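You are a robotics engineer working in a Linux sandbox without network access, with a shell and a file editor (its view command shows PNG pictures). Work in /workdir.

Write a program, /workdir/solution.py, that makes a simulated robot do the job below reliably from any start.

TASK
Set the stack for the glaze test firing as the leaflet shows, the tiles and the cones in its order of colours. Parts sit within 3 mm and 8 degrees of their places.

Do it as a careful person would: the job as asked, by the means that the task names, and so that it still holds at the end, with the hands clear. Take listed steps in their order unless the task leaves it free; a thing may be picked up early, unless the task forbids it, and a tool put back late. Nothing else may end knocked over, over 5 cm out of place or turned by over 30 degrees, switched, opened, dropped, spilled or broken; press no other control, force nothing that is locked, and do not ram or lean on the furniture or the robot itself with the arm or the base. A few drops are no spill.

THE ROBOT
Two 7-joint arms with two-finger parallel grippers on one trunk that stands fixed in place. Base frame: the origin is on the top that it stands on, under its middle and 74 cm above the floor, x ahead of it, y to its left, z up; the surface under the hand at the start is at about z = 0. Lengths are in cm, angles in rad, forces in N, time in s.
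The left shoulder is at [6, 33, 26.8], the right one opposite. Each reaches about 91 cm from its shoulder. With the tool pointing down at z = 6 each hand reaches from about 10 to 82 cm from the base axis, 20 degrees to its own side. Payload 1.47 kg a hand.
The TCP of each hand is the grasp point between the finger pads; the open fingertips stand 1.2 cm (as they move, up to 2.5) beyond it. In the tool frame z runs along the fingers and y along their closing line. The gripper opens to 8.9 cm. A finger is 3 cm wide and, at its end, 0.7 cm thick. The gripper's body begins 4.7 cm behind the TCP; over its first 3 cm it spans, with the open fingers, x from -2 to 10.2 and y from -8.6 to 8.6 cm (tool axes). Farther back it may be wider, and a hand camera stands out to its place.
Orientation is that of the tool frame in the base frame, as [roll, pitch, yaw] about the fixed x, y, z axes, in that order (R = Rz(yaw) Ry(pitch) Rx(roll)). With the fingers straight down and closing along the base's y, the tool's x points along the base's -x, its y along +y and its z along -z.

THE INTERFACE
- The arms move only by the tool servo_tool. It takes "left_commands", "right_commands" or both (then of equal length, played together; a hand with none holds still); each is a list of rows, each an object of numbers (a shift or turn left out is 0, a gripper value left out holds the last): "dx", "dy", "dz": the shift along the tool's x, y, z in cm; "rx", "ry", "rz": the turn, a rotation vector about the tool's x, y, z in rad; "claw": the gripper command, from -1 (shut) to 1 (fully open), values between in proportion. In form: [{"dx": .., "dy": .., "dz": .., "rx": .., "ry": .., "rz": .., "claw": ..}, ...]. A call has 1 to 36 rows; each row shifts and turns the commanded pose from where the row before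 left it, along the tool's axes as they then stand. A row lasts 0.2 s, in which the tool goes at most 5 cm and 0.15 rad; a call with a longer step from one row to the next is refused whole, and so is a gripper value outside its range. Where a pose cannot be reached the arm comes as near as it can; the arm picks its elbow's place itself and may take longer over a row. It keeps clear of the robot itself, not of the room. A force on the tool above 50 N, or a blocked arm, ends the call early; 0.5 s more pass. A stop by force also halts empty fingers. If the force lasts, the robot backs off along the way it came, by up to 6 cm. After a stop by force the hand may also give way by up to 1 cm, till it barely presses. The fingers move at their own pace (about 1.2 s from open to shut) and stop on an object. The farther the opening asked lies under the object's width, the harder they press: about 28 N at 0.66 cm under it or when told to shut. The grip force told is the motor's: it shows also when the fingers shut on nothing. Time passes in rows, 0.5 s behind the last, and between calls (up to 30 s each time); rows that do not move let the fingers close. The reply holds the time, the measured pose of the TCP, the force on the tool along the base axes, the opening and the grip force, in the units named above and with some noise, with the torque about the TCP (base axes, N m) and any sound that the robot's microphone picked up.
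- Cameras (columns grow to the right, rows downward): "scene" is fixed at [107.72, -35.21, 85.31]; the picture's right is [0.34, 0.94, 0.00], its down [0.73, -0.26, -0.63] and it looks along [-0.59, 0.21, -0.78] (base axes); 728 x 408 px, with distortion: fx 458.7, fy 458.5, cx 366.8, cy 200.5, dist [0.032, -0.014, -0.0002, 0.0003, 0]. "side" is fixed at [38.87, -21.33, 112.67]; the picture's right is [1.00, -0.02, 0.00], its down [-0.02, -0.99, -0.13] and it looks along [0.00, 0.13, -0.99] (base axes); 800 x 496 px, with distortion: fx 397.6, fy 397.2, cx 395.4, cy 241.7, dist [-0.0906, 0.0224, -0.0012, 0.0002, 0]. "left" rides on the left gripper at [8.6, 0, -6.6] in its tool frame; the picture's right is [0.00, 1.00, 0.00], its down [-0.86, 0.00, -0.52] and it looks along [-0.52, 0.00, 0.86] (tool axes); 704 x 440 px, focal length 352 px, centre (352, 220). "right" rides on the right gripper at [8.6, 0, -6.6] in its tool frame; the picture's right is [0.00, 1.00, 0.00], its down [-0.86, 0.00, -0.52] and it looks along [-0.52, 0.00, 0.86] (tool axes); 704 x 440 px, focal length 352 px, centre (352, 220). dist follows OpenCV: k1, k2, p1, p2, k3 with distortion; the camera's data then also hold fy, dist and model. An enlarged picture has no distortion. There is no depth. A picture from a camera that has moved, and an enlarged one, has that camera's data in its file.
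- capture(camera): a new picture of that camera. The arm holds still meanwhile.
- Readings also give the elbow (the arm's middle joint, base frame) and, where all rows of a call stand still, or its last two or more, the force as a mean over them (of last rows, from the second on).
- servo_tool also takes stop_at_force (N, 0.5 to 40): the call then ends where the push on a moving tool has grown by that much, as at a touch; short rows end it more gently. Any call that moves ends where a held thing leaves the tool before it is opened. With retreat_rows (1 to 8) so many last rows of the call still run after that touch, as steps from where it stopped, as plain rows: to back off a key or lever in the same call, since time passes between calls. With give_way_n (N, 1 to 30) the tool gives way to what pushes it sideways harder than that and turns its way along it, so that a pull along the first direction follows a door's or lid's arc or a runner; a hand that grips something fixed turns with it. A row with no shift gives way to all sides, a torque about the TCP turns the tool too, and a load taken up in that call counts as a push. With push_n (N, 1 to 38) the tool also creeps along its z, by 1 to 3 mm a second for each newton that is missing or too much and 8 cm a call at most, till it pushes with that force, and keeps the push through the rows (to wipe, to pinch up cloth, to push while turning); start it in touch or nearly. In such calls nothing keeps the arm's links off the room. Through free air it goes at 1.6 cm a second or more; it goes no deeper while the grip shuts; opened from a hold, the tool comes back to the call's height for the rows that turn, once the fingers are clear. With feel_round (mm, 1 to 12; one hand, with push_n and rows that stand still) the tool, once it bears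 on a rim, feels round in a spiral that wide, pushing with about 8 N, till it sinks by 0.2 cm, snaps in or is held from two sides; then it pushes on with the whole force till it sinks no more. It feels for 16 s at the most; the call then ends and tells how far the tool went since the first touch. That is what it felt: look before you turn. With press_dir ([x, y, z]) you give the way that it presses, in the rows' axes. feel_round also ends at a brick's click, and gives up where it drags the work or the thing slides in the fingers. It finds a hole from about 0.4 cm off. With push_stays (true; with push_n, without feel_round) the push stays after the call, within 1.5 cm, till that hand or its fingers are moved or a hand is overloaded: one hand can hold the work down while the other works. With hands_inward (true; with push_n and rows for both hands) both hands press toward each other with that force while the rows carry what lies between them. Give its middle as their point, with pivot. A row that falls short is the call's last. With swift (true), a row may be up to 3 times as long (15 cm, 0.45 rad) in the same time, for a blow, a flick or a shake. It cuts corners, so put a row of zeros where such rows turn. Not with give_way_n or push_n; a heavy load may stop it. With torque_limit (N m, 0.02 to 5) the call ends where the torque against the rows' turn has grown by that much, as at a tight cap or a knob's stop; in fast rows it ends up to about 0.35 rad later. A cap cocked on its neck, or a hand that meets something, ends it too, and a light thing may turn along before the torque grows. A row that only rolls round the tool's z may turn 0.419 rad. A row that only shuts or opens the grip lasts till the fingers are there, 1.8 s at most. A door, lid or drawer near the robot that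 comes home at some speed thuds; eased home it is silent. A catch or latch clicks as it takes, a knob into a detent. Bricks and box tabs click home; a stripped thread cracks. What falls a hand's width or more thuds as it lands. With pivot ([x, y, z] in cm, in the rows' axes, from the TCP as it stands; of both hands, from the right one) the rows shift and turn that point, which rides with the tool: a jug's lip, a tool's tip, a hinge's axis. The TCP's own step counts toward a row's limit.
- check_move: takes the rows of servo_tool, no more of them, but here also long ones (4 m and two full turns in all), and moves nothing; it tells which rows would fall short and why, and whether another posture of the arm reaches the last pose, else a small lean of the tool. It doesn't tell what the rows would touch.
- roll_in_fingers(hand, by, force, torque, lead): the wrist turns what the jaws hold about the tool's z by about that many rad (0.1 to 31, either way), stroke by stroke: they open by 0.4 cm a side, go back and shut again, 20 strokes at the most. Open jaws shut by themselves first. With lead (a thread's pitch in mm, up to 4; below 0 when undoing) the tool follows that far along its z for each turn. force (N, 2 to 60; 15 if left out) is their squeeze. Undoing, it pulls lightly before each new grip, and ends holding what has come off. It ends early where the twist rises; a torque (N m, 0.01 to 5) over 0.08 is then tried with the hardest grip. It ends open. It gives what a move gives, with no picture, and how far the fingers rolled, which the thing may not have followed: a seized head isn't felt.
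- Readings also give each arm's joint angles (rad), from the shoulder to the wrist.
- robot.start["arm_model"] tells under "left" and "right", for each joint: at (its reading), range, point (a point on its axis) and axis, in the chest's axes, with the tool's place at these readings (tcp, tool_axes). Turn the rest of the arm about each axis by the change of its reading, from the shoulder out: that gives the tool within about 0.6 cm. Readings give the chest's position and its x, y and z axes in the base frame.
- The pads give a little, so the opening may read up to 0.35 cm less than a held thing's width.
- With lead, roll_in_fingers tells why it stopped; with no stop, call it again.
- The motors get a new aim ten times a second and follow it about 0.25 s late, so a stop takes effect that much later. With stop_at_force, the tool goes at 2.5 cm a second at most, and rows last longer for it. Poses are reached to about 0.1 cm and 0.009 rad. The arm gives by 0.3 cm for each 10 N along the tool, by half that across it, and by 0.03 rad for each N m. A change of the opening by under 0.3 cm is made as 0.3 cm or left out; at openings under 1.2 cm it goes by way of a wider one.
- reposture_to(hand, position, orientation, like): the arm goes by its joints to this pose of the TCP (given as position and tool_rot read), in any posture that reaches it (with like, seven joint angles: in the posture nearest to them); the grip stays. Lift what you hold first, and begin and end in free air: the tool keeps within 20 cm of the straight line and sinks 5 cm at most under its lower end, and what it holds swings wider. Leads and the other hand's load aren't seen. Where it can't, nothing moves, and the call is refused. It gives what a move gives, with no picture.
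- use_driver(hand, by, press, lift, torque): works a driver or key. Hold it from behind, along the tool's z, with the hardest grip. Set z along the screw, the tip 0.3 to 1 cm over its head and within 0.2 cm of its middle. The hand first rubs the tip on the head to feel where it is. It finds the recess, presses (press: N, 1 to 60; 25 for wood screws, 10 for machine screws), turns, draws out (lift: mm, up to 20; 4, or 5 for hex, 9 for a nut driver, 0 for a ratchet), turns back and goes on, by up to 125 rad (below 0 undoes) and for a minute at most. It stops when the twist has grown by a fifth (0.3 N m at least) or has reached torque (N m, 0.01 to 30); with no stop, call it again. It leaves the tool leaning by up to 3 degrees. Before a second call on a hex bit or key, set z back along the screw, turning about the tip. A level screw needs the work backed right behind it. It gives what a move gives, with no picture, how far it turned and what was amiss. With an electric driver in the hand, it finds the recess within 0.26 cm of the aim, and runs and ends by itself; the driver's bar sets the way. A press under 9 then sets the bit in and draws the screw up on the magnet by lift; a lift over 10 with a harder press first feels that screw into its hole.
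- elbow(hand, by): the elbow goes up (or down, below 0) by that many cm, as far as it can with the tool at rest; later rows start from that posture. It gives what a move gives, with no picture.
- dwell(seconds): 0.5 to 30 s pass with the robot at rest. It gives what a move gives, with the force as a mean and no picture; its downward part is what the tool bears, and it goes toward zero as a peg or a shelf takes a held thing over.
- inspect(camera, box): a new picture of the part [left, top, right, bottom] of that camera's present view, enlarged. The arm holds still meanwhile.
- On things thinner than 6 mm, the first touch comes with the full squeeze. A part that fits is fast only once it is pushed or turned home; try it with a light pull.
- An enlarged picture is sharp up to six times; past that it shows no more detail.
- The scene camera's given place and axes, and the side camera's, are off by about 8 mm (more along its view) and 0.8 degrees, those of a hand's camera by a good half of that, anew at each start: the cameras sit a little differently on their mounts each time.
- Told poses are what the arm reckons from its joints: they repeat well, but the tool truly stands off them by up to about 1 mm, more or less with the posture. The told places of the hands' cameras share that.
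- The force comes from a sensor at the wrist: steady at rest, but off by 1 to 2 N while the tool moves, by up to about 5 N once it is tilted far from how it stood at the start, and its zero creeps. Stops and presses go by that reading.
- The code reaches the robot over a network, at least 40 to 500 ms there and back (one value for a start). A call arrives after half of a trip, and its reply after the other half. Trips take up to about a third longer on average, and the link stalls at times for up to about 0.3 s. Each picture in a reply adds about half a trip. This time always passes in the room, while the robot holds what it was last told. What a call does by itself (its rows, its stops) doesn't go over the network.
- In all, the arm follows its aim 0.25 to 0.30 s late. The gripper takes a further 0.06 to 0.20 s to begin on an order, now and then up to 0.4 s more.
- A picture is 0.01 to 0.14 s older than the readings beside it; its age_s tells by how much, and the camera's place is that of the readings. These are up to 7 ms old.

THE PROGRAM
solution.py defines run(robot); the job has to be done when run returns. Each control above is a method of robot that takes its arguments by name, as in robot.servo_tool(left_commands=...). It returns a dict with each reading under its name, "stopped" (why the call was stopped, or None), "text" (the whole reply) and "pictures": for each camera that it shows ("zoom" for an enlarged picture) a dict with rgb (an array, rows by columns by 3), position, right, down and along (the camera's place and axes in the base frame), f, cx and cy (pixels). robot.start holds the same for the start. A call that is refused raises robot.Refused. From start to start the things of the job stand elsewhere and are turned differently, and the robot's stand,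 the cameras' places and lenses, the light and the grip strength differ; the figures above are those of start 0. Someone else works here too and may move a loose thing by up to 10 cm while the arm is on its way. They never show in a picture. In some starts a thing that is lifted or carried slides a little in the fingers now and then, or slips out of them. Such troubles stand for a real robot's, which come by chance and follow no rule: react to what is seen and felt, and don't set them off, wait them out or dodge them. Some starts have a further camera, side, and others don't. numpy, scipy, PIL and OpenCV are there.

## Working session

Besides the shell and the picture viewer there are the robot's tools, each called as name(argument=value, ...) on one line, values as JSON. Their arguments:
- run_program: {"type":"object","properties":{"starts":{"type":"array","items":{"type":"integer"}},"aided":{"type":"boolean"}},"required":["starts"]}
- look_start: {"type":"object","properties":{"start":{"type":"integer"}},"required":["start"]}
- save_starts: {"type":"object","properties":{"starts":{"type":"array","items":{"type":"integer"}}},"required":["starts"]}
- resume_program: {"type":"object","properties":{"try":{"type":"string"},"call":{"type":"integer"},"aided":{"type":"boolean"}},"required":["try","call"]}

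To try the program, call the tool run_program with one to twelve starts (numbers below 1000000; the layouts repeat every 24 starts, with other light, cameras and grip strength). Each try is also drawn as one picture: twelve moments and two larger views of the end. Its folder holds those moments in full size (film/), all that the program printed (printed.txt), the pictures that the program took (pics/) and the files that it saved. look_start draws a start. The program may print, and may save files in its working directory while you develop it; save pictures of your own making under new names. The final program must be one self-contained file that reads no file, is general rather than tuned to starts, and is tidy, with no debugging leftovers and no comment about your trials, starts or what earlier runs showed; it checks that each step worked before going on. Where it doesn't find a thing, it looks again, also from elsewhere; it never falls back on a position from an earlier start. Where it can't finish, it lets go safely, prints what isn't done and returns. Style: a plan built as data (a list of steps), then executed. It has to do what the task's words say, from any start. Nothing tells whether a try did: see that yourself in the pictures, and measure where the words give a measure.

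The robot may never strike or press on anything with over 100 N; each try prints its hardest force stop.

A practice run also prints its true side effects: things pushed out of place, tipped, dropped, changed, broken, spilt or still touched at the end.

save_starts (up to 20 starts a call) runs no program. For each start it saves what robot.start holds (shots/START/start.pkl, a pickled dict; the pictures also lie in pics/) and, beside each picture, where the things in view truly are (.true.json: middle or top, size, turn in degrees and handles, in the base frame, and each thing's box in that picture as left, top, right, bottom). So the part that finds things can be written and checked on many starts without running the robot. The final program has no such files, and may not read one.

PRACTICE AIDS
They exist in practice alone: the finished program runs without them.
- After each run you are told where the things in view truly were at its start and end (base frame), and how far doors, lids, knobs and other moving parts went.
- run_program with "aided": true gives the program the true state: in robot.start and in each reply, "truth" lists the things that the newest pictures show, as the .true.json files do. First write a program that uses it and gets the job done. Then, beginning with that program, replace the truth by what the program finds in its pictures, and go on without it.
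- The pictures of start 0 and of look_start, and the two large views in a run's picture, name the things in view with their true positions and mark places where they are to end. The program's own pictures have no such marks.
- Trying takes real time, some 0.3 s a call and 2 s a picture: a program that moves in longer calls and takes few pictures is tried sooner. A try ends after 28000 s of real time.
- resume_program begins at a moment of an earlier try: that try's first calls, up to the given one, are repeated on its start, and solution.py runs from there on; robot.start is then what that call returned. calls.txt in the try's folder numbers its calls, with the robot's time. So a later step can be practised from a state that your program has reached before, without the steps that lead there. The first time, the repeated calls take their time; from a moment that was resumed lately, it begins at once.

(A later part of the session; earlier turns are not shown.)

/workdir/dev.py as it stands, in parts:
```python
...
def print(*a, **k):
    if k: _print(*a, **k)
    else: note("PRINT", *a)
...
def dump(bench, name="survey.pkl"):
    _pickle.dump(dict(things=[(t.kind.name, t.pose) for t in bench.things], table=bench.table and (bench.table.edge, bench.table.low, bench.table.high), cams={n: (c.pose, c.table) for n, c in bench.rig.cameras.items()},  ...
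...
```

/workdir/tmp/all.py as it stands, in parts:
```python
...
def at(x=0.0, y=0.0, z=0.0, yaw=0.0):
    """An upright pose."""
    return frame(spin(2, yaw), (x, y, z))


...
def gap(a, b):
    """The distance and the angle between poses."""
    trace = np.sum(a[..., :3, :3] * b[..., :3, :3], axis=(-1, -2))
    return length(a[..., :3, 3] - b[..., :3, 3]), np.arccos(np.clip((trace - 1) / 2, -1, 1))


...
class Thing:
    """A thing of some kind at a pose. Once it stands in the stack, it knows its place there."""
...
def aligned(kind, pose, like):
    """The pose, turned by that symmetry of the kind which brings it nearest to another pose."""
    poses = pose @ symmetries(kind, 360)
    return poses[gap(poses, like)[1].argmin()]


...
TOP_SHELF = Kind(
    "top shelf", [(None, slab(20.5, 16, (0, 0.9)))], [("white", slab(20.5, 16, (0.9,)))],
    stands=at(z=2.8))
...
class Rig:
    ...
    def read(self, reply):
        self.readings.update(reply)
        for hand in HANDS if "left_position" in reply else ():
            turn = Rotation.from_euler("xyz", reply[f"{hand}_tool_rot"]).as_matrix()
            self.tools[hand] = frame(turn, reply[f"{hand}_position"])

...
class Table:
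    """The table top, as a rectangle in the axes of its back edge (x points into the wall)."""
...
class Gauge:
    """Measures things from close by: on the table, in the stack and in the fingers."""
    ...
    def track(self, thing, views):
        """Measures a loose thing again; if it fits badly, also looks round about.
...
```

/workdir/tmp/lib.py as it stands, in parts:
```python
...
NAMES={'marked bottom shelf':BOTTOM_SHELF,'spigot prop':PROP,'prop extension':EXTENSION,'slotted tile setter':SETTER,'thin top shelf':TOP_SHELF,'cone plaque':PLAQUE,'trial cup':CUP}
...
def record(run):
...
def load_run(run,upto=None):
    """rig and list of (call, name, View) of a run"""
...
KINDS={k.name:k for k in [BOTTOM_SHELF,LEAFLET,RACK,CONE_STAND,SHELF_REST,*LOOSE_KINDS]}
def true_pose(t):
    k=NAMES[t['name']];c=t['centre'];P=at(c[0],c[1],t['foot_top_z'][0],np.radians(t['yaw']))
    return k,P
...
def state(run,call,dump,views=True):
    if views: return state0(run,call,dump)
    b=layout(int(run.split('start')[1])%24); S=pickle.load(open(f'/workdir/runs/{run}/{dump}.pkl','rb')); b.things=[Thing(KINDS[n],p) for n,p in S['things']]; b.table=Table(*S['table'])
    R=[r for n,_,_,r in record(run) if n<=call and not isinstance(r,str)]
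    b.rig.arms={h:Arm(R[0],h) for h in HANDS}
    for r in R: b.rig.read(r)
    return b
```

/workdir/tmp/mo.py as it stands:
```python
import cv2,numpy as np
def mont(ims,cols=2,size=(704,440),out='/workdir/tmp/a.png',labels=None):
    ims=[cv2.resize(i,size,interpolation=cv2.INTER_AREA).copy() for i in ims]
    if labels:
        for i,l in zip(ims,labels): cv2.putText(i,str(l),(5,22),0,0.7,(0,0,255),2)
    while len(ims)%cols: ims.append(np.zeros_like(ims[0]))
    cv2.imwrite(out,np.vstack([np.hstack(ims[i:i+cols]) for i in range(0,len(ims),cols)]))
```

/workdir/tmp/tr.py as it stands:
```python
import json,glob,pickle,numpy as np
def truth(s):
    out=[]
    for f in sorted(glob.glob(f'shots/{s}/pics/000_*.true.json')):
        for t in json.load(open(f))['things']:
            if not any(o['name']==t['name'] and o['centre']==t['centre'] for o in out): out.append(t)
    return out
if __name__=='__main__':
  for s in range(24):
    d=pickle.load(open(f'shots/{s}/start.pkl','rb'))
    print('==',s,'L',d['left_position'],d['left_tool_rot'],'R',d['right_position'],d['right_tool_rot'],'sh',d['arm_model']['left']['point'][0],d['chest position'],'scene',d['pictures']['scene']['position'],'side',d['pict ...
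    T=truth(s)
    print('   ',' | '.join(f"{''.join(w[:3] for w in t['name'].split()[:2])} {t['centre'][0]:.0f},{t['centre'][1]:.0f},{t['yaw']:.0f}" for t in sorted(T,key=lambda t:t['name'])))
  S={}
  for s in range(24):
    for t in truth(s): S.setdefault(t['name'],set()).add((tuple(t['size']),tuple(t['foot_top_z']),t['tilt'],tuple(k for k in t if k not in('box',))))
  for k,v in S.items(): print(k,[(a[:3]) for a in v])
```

View /workdir/tmp/a.png

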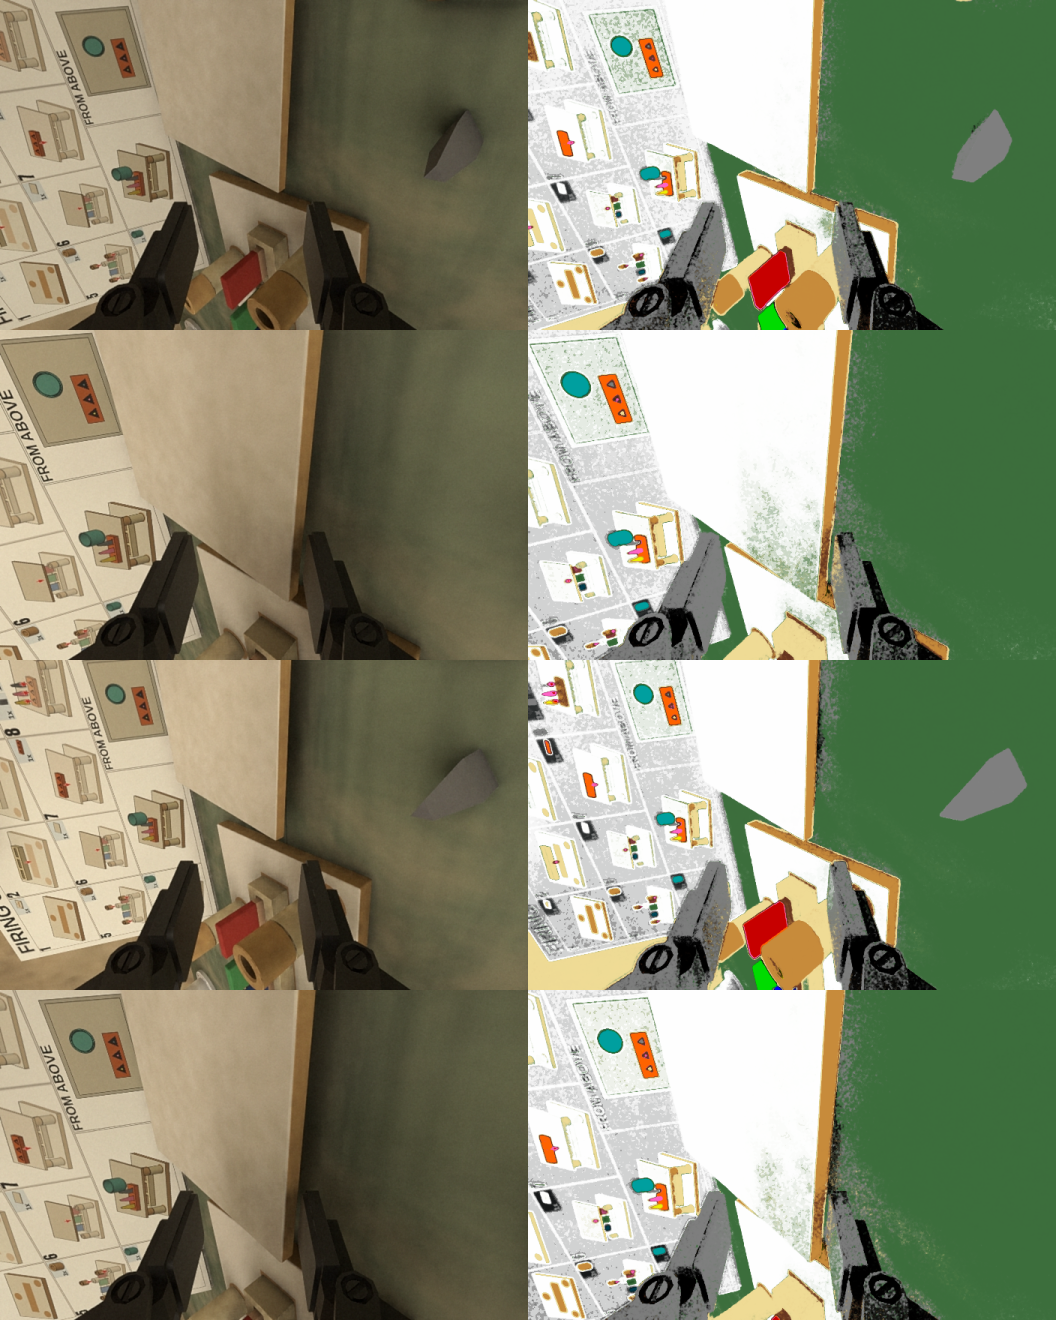

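```bash
cd /workdir && ls runs/028_start114/*.pkl; cat dev.py | head -60; cat src/99_run.py
```

```text
runs/028_start114/after_blue tile.pkl
runs/028_start114/after_check of the lower level.pkl
runs/028_start114/after_check of the plaque.pkl
runs/028_start114/after_check of the setter.pkl
runs/028_start114/after_check of the upper level.pkl
runs/028_start114/after_cup.pkl
runs/028_start114/after_extension 1.pkl
runs/028_start114/after_extension 2.pkl
runs/028_start114/after_extension 3.pkl
runs/028_start114/after_green tile.pkl
runs/028_start114/after_grey cone.pkl
runs/028_start114/after_pink cone.pkl
runs/028_start114/after_plaque.pkl
runs/028_start114/after_prop 1.pkl
runs/028_start114/after_prop 2.pkl
runs/028_start114/after_prop 3.pkl
runs/028_start114/after_red tile.pkl
runs/028_start114/after_setter.pkl
runs/028_start114/after_top shelf.pkl
runs/028_start114/after_yellow cone.pkl
runs/028_start114/rec.pkl
runs/028_start114/survey.pkl


import pickle as _pickle, time as _time, traceback as _tb
_log = open("log.txt", "w", buffering=1)
_now = {"n": 0, "t": 0}
np.set_printoptions(precision=3, suppress=True, linewidth=200, legacy="1.25")
def note(*a): print(f"[{_now['n']} t{_now['t']:.0f} c{_time.process_time():.0f}]", *a, file=_log)
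_print = print
def print(*a, **k):
    if k: _print(*a, **k)
    else: note("PRINT", *a)
_NAMES = {'marked bottom shelf': BOTTOM_SHELF, 'spigot prop': PROP, 'prop extension': EXTENSION, 'slotted tile setter': SETTER, 'thin top shelf': TOP_SHELF, 'cone plaque': PLAQUE, 'trial cup': CUP}
_NAMES.update({f'{c} trial tile': k for c, k in TILES.items()}); _NAMES.update({f'{c} witness cone': k for c, k in CONES.items()})
def wrap(angle, period=2 * np.pi): return (angle + period / 2) % period - period / 2
def off(thing):
    """estimate minus truth"""
    T = [t for t in _now.get("truth") or [] if _NAMES.get(t["name"]) is thing.kind]
    if not T: return ""
    c = apply(thing.pose, thing.kind.corners); mid = thing.middle
    mids = [mid] if thing.kind.turns != 3 else [mid + (thing.pose @ at(yaw=a))[:3, 1] * 0.26 for a in (0, 2.094, 4.189)]
    t, m = min(((t, m) for t in T for m in mids), key=lambda p: length(p[1] - p[0]["centre"]))
    ya = np.degrees(wrap(yaw_of(thing.pose) - np.radians(t["yaw"]), 2 * np.pi / thing.kind.turns)) if thing.kind.turns else 0
    return f"ERR{(m - t['centre']).round(2)} {ya:.1f}"
def dump(bench, name="survey.pkl"):
    _pickle.dump(dict(things=[(t.kind.name, t.pose) for t in bench.things], table=bench.table and (bench.table.edge, bench.table.low, bench.table.high), cams={n: (c.pose, c.table) for n, c in bench.rig.cameras.items()}, views=[v.pose for v in bench.views]), open(name, "wb"))
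_run = run
def run(robot):
    rec = open("rec.pkl", "wb")
    def strip(r): return {k: ({n: {a: b for a, b in p.items() if a != "rgb"} for n, p in v.items()} if k == "pictures" else v) for k, v in r.items()}
    _pickle.dump(("start", {}, strip(robot.start)), rec)
    class Spy:
        Refused = robot.Refused; start = robot.start
        def __getattr__(self, name):
            def f(**k):
                try: r = getattr(robot, name)(**k)
                except robot.Refused as e:
                    _pickle.dump((name, k, str(e)), rec); rec.flush(); note("REFUSED", name, e); raise
                _now["n"] += 1; _now["t"] = r.get("t", _now["t"]); _now["truth"] = r.get("truth", _now.get("truth"))
                _pickle.dump((name, k, strip(r)), rec); rec.flush()
                if r.get("stopped") and "as much as was asked" not in r["stopped"]: note("STOPPED", name, r["stopped"])
                return r
            return f
    t = _time.time()
    try: _run(Spy())
    except Exception:
        note(_tb.format_exc()); _print(_tb.format_exc().splitlines()[-1])
    _print(f"sim {_now['t']:.0f} real {_time.time() - t:.0f} cpu {_time.process_time():.0f} calls {_now['n']}")


# ---- injected drops
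DROP = 0.0
_fault = {"rng": None, "done": set(), "armed": None}
def _drop(rig, hand, what):
    load = rig.loads[hand]
    note("INJECT", what, load.kind.name, (rig.tool(hand) @ load.pose)[:3, 3].round(1))
    rig.jaws(hand, min(rig.width(hand) + 1.6, FULL_OPENING)); rig.call("dwell", seconds=0.5); rig.jaws(hand, 0)
    raise Trouble("the held thing left the tool (injected)")
_pick = Handler.pick
def _pick2(self, thing, leg):
    if _fault["rng"] is None: _fault["rng"] = np.random.default_rng(int(abs(self.rig.robot.start["left_position"][0]) * 1e3) + SALT)
# ------------------------------------------------------------------------------- the job

# A part, the step whose part it stands on, and its pose in that part's axes.
Set = namedtuple("Set", "name kind base offset")
# A look from some sides at the parts of some steps, after which those that are off are set again.
Check = namedtuple("Check", "name steps sides")
NEAR_ENOUGH = 0.16      # a part that is farther off than this is corrected
ALLOWED = 0.27          # and after some corrections, or in a slot, it may be this far off


def make_plan(tiles, cones):
    """The leaflet's steps, with the tiles and cones in its order of colours."""
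    setter = [Set("setter", SETTER, "bottom shelf", at(*BAR, 1.6)),
              *(Set(kind.name, kind, "setter", at(*slot, 0.6)) for kind, slot in zip(tiles, SLOTS))]
    props = [*(Set(f"prop {n}", PROP, "bottom shelf", at(*dot, 1.6)) for n, dot in enumerate(DOTS, 1)),
             *(Set(f"extension {n}", EXTENSION, f"prop {n}", at(z=5.0)) for n in (1, 2, 3))]
    shelf = Set("top shelf", TOP_SHELF, "bottom shelf", at(z=9.4))
    plaque = [Set("plaque", PLAQUE, "top shelf", at(-2.0, -3.6, 0.9)),
              *(Set(kind.name, kind, "plaque", at(*hole, 0.5)) for kind, hole in zip(cones, SOCKETS))]
    cup = Set("cup", CUP, "top shelf", at(2.0, 3.0, 0.9))
    return [*setter, Check("check of the setter", setter, 3),
            *props, Check("check of the lower level", setter + props, 4),
            shelf, *plaque, Check("check of the plaque", plaque, 3),
            cup, Check("check of the upper level", [shelf, *plaque, cup], 4)]


class Job:
    """Works through the plan."""

    def __init__(self, bench, plan):
        self.bench, self.rig, self.handler = bench, bench.rig, Handler(bench)
        self.steps = {step.name: step for step in plan if isinstance(step, Set)}
        self.shelf = bench.of_kind(BOTTOM_SHELF)[0]
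        self.parts, self.offsets = {"bottom shelf": self.shelf}, {"bottom shelf": np.eye(4)}
        for name, step in self.steps.items():
            self.offsets[name] = self.offsets[step.base] @ step.offset
            loose = [thing for thing in bench.of_kind(step.kind) if thing not in self.parts.values()]
            distances = length([thing.middle for thing in loose] - self.goal(step)[:3, 3])
            self.parts[name] = loose[distances.argmin()]
        # The leg that a hand is on, the grip on the load, and the load's place (None: the table).
        self.leg = self.grip = self.destination = None

    def goal(self, step):
        """The pose of a step's part in a perfect stack."""
        return self.shelf.pose @ self.offsets[step.name]

    def place(self, step):
        """The place of a step's part; on the top shelf it makes up for half of that shelf's error."""
        base = self.parts[step.base]
        share = 0.5 if base.kind is TOP_SHELF else 0
        return Place(base, between(step.offset, inverse(base.pose) @ self.goal(step), share))

    def miss(self, step):
        """How far a step's part is off its place, with a turn counted by what it does at the ends."""
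        thing = self.parts[step.name]
        if not thing.place:
            return np.inf
        distance, angle = gap(aligned(step.kind, self.place(step).pose, thing.pose), thing.pose)
        return np.hypot(distance, angle * (1.5 if step.kind in SINKS else 5))

    def tolerance(self, thing, nudges):
        """How far off a part may stay; more if it is held in place by its base, or bears others."""
        laden = thing.kind is TOP_SHELF and self.bench.riders(thing)
        return ALLOWED if nudges > 1 or thing.kind in SINKS or laden else NEAR_ENOUGH

    def loose_parts(self):
        """The parts that are not in the stack yet."""
        return [part for part in self.parts.values() if not part.place and part is not self.shelf]

    def fetch(self, thing, place, transfer):
        """Gets a thing into a hand, for a transfer toward a place."""
        direct = place and np.allclose(transfer.goal, place.pose)
        self.leg, self.grip = transfer.leg, transfer.leg.station.grip._replace(askew=0)
        self.destination = place if direct else Place(None, transfer.goal)
        note("STEP", thing.kind.name, self.leg.hand, round(self.leg.station.cost), "direct" if direct else transfer.goal[:3, 3])  #D
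        self.handler.pick(thing, transfer.leg)

    def park(self, things, keep_off):
        """Takes up the first of some loose parts that can be stood elsewhere on the table."""
        for thing in things:
            planner = Planner(self.bench, thing)
            transfer = planner.parking(planner.parking_places([keep_off, self.shelf.middle]))
            if transfer:
                return self.fetch(thing, None, transfer)
        raise Trouble("no way to make room")

    def in_the_way(self, thing, goal):
        """The loose parts near a thing and its goal, beginning with the one that blocks its way."""
        loose = [part for part in self.loose_parts() if part is not thing]
        loose.sort(key=lambda part: length(part.middle - [thing.middle, goal[:3, 3]]).min())
        for count in range(1, 5):
            if Planner(self.bench, thing, self.bench.others(thing, *loose[:count])).transfer(goal):
                return sorted(loose[:4], key=lambda part: part not in loose[count - 1:count])
        raise Trouble(f"no way to reach the {thing.kind.name}")

    def shut_in(self, step):
        """A later part that no hand could take any more once this step is done, or None."""
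        things = self.bench.others(self.parts[step.name])
        then = [*things, Thing(step.kind, self.goal(step))]
        for part in self.loose_parts():
            if part in things and length(part.middle - then[-1].middle) < 35:
                later = Planner(self.bench, part, [thing for thing in then if thing is not part])
                if not later.reachable() and Planner(self.bench, part).reachable():
                    return part
        return None

    def take(self, step):
        """Takes up a step's part, or first a part that has to make room for it."""
        thing, place = self.parts[step.name], self.place(step)
        later = self.shut_in(step)
        transfer = not later and Planner(self.bench, thing).transfer(place.pose)
        if transfer:
            self.fetch(thing, place, transfer)
        else:
            self.park([later] if later else self.in_the_way(thing, place.pose), thing.middle)

    def deliver(self, hand):
        """Sets a load down at its destination or else on the table; the shelf may change hands."""
        thing = self.rig.loads[hand]
        planner, places = Planner(self.bench, thing), [self.destination] * bool(self.destination)
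        if thing.kind is TOP_SHELF:
            self.grip = self.grip._replace(tool=inverse(thing.pose))
        else:
            places += [Place(None, pose) for lying in (False, True)[:1 + bool(thing.kind.falls)]
                       for pose in planner.parking_places([self.shelf.middle], lying)]
        for place in places:
            self.leg = planner.delivery(hand, self.grip, place.pose, self.rig.posture(hand))
            if self.leg:
                note(" put", hand, round(self.leg.station.cost), len(self.leg.route), "" if place.base else "table")  #D
                self.handler.put(self.leg, place)
                return self.verify(thing, hand)
        if thing.kind is not TOP_SHELF or not places:
            raise Trouble(f"no way to set the {thing.kind.name} down")
        pose, leg, station = planner.handover(hand, self.grip, self.destination.pose)
        note(" handover", pose[:3, 3])  #D
        self.handler.hand_over(leg, station)
        self.grip = station.grip

    def verify(self, thing, hand):
        """Measures a thing that a hand has just left; if it shows badly, also from elsewhere."""
        gauge = self.handler.gauge
        if thing.kind is not TOP_SHELF and gauge.measure(thing, [self.rig.view(hand)]).share > 0.4:
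            return
        support = gauge.look_round([self.shelf] * bool(thing.place) + [thing], 3)[thing]
        if support.share < (0.6 if thing.kind is TOP_SHELF else 0.35):
            raise Lost(thing, "does not stand where it was set")

    def nudge(self, step):
        thing = self.parts[step.name]
        transfer = Planner(self.bench, thing).pickup(None)
        if not transfer:
            raise Trouble(f"no way to reach the {step.name}")
        self.leg, self.grip = transfer.leg, transfer.leg.station.grip
        self.destination = self.place(step)
        note("NUDGE", step.name, self.miss(step).round(2), self.leg.hand, round(self.leg.station.cost))  #D
        self.handler.nudge(thing, self.leg, self.destination)
        self.verify(thing, self.leg.hand)

    def recover(self, trouble):
        """Gets the hands clear after a trouble, and finds again what has gone astray."""
        if self.leg:
            self.bench.shunned.append((self.leg.hand, self.leg.station.empty[0]))
        self.leg = None
        lost = [trouble.thing] if isinstance(trouble, Lost) else []
        for hand in HANDS:
            try:
                if self.rig.loads[hand]:
                    self.handler.check_hold(hand)
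            except Lost as slip:
                print(f"{slip}.".capitalize())
                lost.append(slip.thing)
            self.handler.withdraw(hand)
        for thing in lost:
            self.bench.relocate(thing)

    def set(self, step):
        """Works on a step until its part is seen at its place."""
        thing, nudges, troubles = self.parts[step.name], 0, 0
        for _ in range(24):
            try:
                holder = next((hand for hand in HANDS if self.rig.loads[hand]), None)
                if holder:
                    self.deliver(holder)
                    if thing.place: note("DONE", step.name, [self.miss(step).round(2)])  #D
                elif step.base in self.steps and self.miss(self.steps[step.base]) > ALLOWED:
                    self.set(self.steps[step.base])
                elif self.miss(step) < self.tolerance(thing, nudges):
                    return
                elif thing.place and step.kind not in SINKS:
                    nudges += 1
                    self.nudge(step)
                    note("DONE", step.name, [self.miss(step).round(2)])  #D
                else:
                    self.take(step)
            except Trouble as trouble:
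                print(f"{step.name}: {trouble}.")
                troubles += 1
                if troubles > 7:
                    break
                if troubles % 3 == 0 and thing.kind is not TOP_SHELF:
                    self.destination = None
                self.recover(trouble)
        raise Stuck(f"the {step.name} could not be set")

    def check(self, check):
        """Measures the parts of some steps from all round, and sets those again that are off."""
        things = [self.parts[step.name] for step in check.steps]
        bases = dict.fromkeys([self.shelf, self.parts[check.steps[0].base]])
        supports = self.handler.gauge.look_round([*bases, *things], check.sides)
        note("CHECK", [(step.name[:3], self.miss(step).round(2)) for step in check.steps])  #D
        for step, thing in zip(check.steps, things):
            if doubtful(supports[thing]):
                self.recover(Lost(thing, "is not seen at its place"))
        for step in check.steps:
            self.set(step)

    def let_go(self):
        """Sets down what the hands hold, and takes them clear of all things."""
        self.destination = None
        for hand in HANDS:
            with contextlib.suppress(Trouble):
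                if self.rig.loads[hand]:
                    self.deliver(hand)
            with contextlib.suppress(Trouble):
                if self.rig.loads[hand]:
                    self.handler.lower(hand)
                self.handler.withdraw(hand)

    def do(self, step):
        if isinstance(step, Check):
            self.check(step)
        else:
            self.set(step)


def run(robot):
    bench = Bench(Rig(robot))
    try:
        bench.survey()
        plan = make_plan(bench.read_order(TILES, DRAWN_TILES), bench.read_order(CONES, DRAWN_CONES))
    except Trouble as trouble:
        print(f"Nothing is set: {trouble}.")
        return
    dump(bench)  #D
    job = Job(bench, plan)
    for number, step in enumerate(plan):
        try:
            job.do(step)
        except Exception as failure:
            job.let_go()
            print(f"Stopped: {failure}. Not done: {', '.join(step.name for step in plan[number:])}.")
            return
        dump(bench, f"after_{step.name}.pkl")  #D
    print("The stack is set as the leaflet shows it.")
```

```bash
cd /workdir/tmp && cat > t104.py <<'E'
from lib import *
import lib,re,os
lib.note=lambda *a: None
C='/workdir/tmp/shelfviews.pkl'
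if not os.path.exists(C):
    D=[]
    for f in sorted(glob.glob('/workdir/runs/02[678]*/log.txt')):
        run=f.split('/')[-2]; calls=[int(x) for x in re.findall(r'\[(\d+) [^\]]*\] +track top shelf',open(f).read())][:4]
        if not calls or not os.path.exists(f'/workdir/runs/{run}/after_check of the lower level.pkl'): continue
        b=state(run,max(calls),'after_check of the lower level'); _,vs=load_run(run,max(calls)); R=record(run)
        for (n,cam,_),v in zip(vs,b.views):
            if n in calls:
                T=[r['truth'] for m,_,_,r in R if m<=n and not isinstance(r,str) and r.get('truth')]
                t=[t for tt in T for t in tt if NAMES.get(t['name']) is TOP_SHELF]
                if t: D.append((run,n,v,[(x.kind.name,x.pose) for x in b.things],(b.table.edge,b.table.low,b.table.high),true_pose(t[-1])[1]))
    pickle.dump(D,open(C,'wb'))
D=pickle.load(open(C,'rb')); rng=np.random.default_rng(0)
class B: 
    rig=None
    def others(s,t): return [x for x in s.things if x is not t]
part=int(sys.argv[1]); 
for run,n,v,things,table,P in D[part::2]:
    v.camera.calibrated=True
    b=B(); b.things=[Thing(KINDS[k],p) for k,p in things]; b.table=Table(*table); th=[t for t in b.things if t.kind is TOP_SHELF][0]; out=[]
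    P[2,3]=2.8
    for d in [.1,.3]+[6,9,7,8]*(len(sys.argv)>2):
        a=rng.uniform(0,6.3); th.pose=at(d*np.cos(a),d*np.sin(a))@P
        try: Gauge(b).track(th,[v]); e=gap(aligned(TOP_SHELF,th.pose,P),P); out.append(f'{e[0]:5.2f}/{np.degrees(e[1]):2.0f}')
        except Lost: out.append('   lost ')
    print(run[2:].ljust(12),n,*out,flush=True)
E
export OMP_NUM_THREADS=1; time python t104.py 0 m > a.txt 2>&1;  time python t104.py 1 m > b.txt 2>&1; cat a.txt b.txt | sort | awk '{print}' > ab0.txt; wc -l ab0.txt; cat ab0.txt | cut -c1-80 | head -100
```

```text
72 ab0.txt
6_start56    266  0.04/ 0  0.04/ 0  0.04/ 0  0.04/ 0  0.04/ 0  0.04/ 0
6_start56    268  0.03/ 0  0.03/ 0  0.03/ 0  0.03/ 0  0.03/ 0  0.03/ 0
6_start61    273  0.05/ 0  0.05/ 0  0.05/ 0  0.05/ 0  0.05/ 0  0.05/ 0
6_start61    275  0.03/ 0  0.03/ 0  0.03/ 0  0.03/ 0  0.03/ 0  0.03/ 0
6_start62    279  0.21/ 0  0.21/ 0  0.21/ 0  0.21/ 0  0.21/ 0  0.21/ 0
6_start62    281  0.19/ 0  0.19/ 0  0.19/ 0  0.19/ 0  0.19/ 0  0.19/ 0
6_start63    266  0.18/ 0  0.18/ 0  0.18/ 0  0.18/ 0  0.18/ 0  0.18/ 0
6_start63    268  0.13/ 0  0.13/ 0  0.13/ 0  0.13/ 0  0.13/ 0  0.13/ 0
6_start64    334  0.24/ 0  0.24/ 0  0.24/ 0  0.24/ 0  0.24/ 0  0.24/ 0
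6_start64    336  0.27/ 0  0.27/ 0  0.27/ 0  0.27/ 0  0.27/ 0  0.27/ 0
6_start65    243  0.07/ 0  0.07/ 0  0.07/ 0  0.07/ 0  0.07/ 0  0.07/ 0
6_start65    245  0.17/ 0  0.17/ 0  0.17/ 0  0.17/ 0  0.17/ 0  0.17/ 0
6_start66    304  0.08/ 0  0.08/ 0  3.26/90  3.26/90  3.26/90  3.26/90
6_start66    307  0.08/ 1  0.08/ 1  0.08/ 1  1.18/ 1  8.08/ 1  1.17/ 1
6_start67    282  0.10/ 0  0.10/ 0  0.10/ 0  0.10/ 0  0.10/ 0  0.10/ 0
6_start67    284  0.09/ 0  0.09/ 0  0.09/ 0  0.09/ 0  0.09/ 0  0.09/ 0
6_start68    257  0.11/ 1  0.11/ 1  0.11/ 1  0.11/ 1  0.11/ 1  0.11/ 1
6_start68    259  0.12/ 0  0.12/ 0  0.12/ 0  0.12/ 0  0.12/ 0  0.12/ 0
6_start69    296  0.24/ 0  0.24/ 0  0.24/ 0  0.24/ 0  0.24/ 0  0.24/ 0
6_start69    298  0.26/ 0  0.26/ 0  0.26/ 0  0.26/ 0  0.26/ 0  0.26/ 0
6_start70    249  0.07/ 0  0.07/ 0  0.07/ 0  0.07/ 0  0.07/ 0  0.07/ 0
6_start70    251  0.06/ 0  0.06/ 0  0.06/ 0  0.06/ 0  0.06/ 0  0.06/ 0
6_start71    313  0.17/ 0  0.17/ 0  0.17/ 0    lost   0.17/ 0  0.17/ 0
6_start71    315  0.20/ 0  0.20/ 0  5.98/ 0    lost   0.20/ 0  0.20/ 0
7_start61    292  0.05/ 0  0.05/ 0  0.05/ 0  0.05/ 0  0.05/ 0  0.05/ 0
7_start61    294  0.02/ 0  0.02/ 0  0.02/ 0  0.02/ 0  0.02/ 0  0.02/ 0
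7_start62    277  0.25/ 0  0.25/ 0  0.25/ 0  0.25/ 0  0.25/ 0  0.25/ 0
7_start62    279  0.21/ 0  0.21/ 0  0.21/ 0  0.21/ 0  0.21/ 0  0.21/ 0
7_start69    273  0.12/ 0  0.12/ 0  0.12/ 0  0.12/ 0  0.12/ 0  0.12/ 0
7_start69    275  0.23/ 0  0.23/ 0  0.23/ 0  0.23/ 0  0.23/ 0  0.23/ 0
7_start74    314  0.14/ 0  0.14/ 0  0.14/ 0  0.14/ 0  0.14/ 0  0.14/ 0
7_start74    316  0.13/ 0  0.13/ 0  0.13/ 0  0.13/ 0  0.13/ 0  0.13/ 0
7_start75    265  0.16/ 1  0.16/ 1  0.16/ 1  0.16/ 1  0.16/ 1  0.16/ 1
7_start75    267  0.16/ 1  0.16/ 1  0.16/ 1  0.16/ 1  0.16/ 1  0.16/ 1
7_start79    256  0.07/ 0  0.07/ 0  0.07/ 0  0.07/ 0  0.07/ 0  0.07/ 0
7_start79    258  0.05/ 0  0.05/ 0  0.05/ 0  0.05/ 0  0.05/ 0  0.05/ 0
7_start80    256  0.04/ 0  0.04/ 0  0.04/ 0  0.04/ 0  0.04/ 0  0.04/ 0
7_start80    260  0.08/ 0  0.08/ 0  0.08/ 0  0.08/ 0  0.08/ 0  0.08/ 0
7_start86    260  0.05/ 0  0.05/ 0  0.05/ 0  0.05/ 0  0.05/ 0  0.05/ 0
7_start86    262  0.04/ 0  0.04/ 0  0.04/ 0  0.04/ 0  0.04/ 0  0.04/ 0
7_start89    288  0.21/ 0  0.21/ 0  0.21/ 0  0.21/ 0  0.21/ 0  0.21/ 0
7_start89    290  0.16/ 0  0.16/ 0  0.16/ 0  0.16/ 0  0.16/ 0  0.16/ 0
7_start90    278  0.02/ 0  0.02/ 0  3.20/90  3.20/90  3.20/90  3.20/90
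7_start90    281  0.11/ 1  0.12/ 1    lost   7.74/ 1  1.60/ 1    lost 
7_start91    281  0.10/ 0  0.10/ 0  0.10/ 0  0.10/ 0  0.10/ 0  0.10/ 0
7_start91    283  0.10/ 0  0.11/ 0  0.11/ 0  0.10/ 0  0.11/ 0  0.11/ 0
7_start95    327  0.07/ 0  0.07/ 0  0.07/ 0  0.07/ 0  0.07/ 0  0.07/ 0
7_start95    329  0.15/ 0  0.15/ 0  0.15/ 0  0.15/ 0  0.15/ 0  0.15/ 0
8_start103   269  0.04/ 0  0.04/ 0  0.04/ 0  0.04/ 0  0.04/ 0  0.04/ 0
8_start103   271  0.04/ 0  0.04/ 0  0.04/ 0  0.04/ 0  0.04/ 0  0.04/ 0
8_start105   270  0.03/ 0  0.03/ 0  0.03/ 0  0.03/ 0  0.03/ 0  0.03/ 0
8_start105   272  0.05/ 0  0.05/ 0  0.05/ 0  0.05/ 0  0.05/ 0  0.05/ 0
8_start106   303  0.15/ 0  0.15/ 0  0.15/ 0  0.15/ 0  0.15/ 0  0.15/ 0
8_start106   305  0.15/ 0  0.15/ 0  0.15/ 0  0.15/ 0  0.15/ 0  0.15/ 0
8_start109   267  0.17/ 0  0.17/ 0  0.17/ 0    lost   6.99/ 0  0.17/ 0
8_start109   269  0.25/ 0  0.25/ 0  3.43/ 0    lost   3.41/ 0  1.72/ 0
8_start110   259  0.10/ 0  0.10/ 0  0.10/ 0  0.10/ 0  0.10/ 0  0.10/ 0
8_start110   261  0.12/ 0  0.12/ 0  0.12/ 0  0.12/ 0  0.12/ 0  0.12/ 0
8_start114   272  0.06/ 0  0.06/ 0  3.24/90  0.06/ 0  3.24/90  0.06/ 0
8_start114   274  1.19/ 1  0.15/ 1    lost   4.52/90  1.24/ 1  0.77/ 1
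8_start114   280  0.09/ 0  0.09/ 0  3.27/90  3.27/90  3.27/90  3.27/90
8_start114   282  0.87/ 1  0.88/ 1    lost     lost   7.08/ 1  4.00/ 1
8_start115   282  0.07/ 0  0.07/ 0  0.07/ 0  0.07/ 0  0.07/ 0  0.07/ 0
8_start115   284  0.03/ 0  0.03/ 0  0.03/ 0  0.03/ 0  0.03/ 0  0.03/ 0
8_start117   267  0.20/ 0  0.20/ 0  0.20/ 0  0.20/ 0  0.20/ 0  0.20/ 0
8_start117   269  0.22/ 0  0.22/ 0  0.22/ 0  0.22/ 0  0.22/ 0  0.22/ 0
8_start119   304  0.04/ 0  0.04/ 0  0.04/ 0  0.04/ 0  0.04/ 0  0.04/ 0
8_start119   306  0.07/ 0  0.07/ 0  4.19/ 1  3.56/ 0  0.07/ 0  3.54/ 0
8_start91    304  0.13/ 0  0.13/ 0  0.13/ 0  0.13/ 0  0.13/ 0  0.13/ 0
8_start91    306  0.09/ 0  0.09/ 0  0.09/ 0  0.09/ 0  0.09/ 0  0.09/ 0
8_start95    305  0.19/ 0  0.19/ 0  0.19/ 0  0.19/ 0  0.19/ 0  0.19/ 0
8_start95    307  0.21/ 0  0.21/ 0  0.21/ 0  0.21/ 0  0.21/ 0  6.44/ 0
real	3m42.112s
user	3m32.720s
sys	0m4.229s

real	0m39.567s
user	0m39.278s
sys	0m0.212s
```

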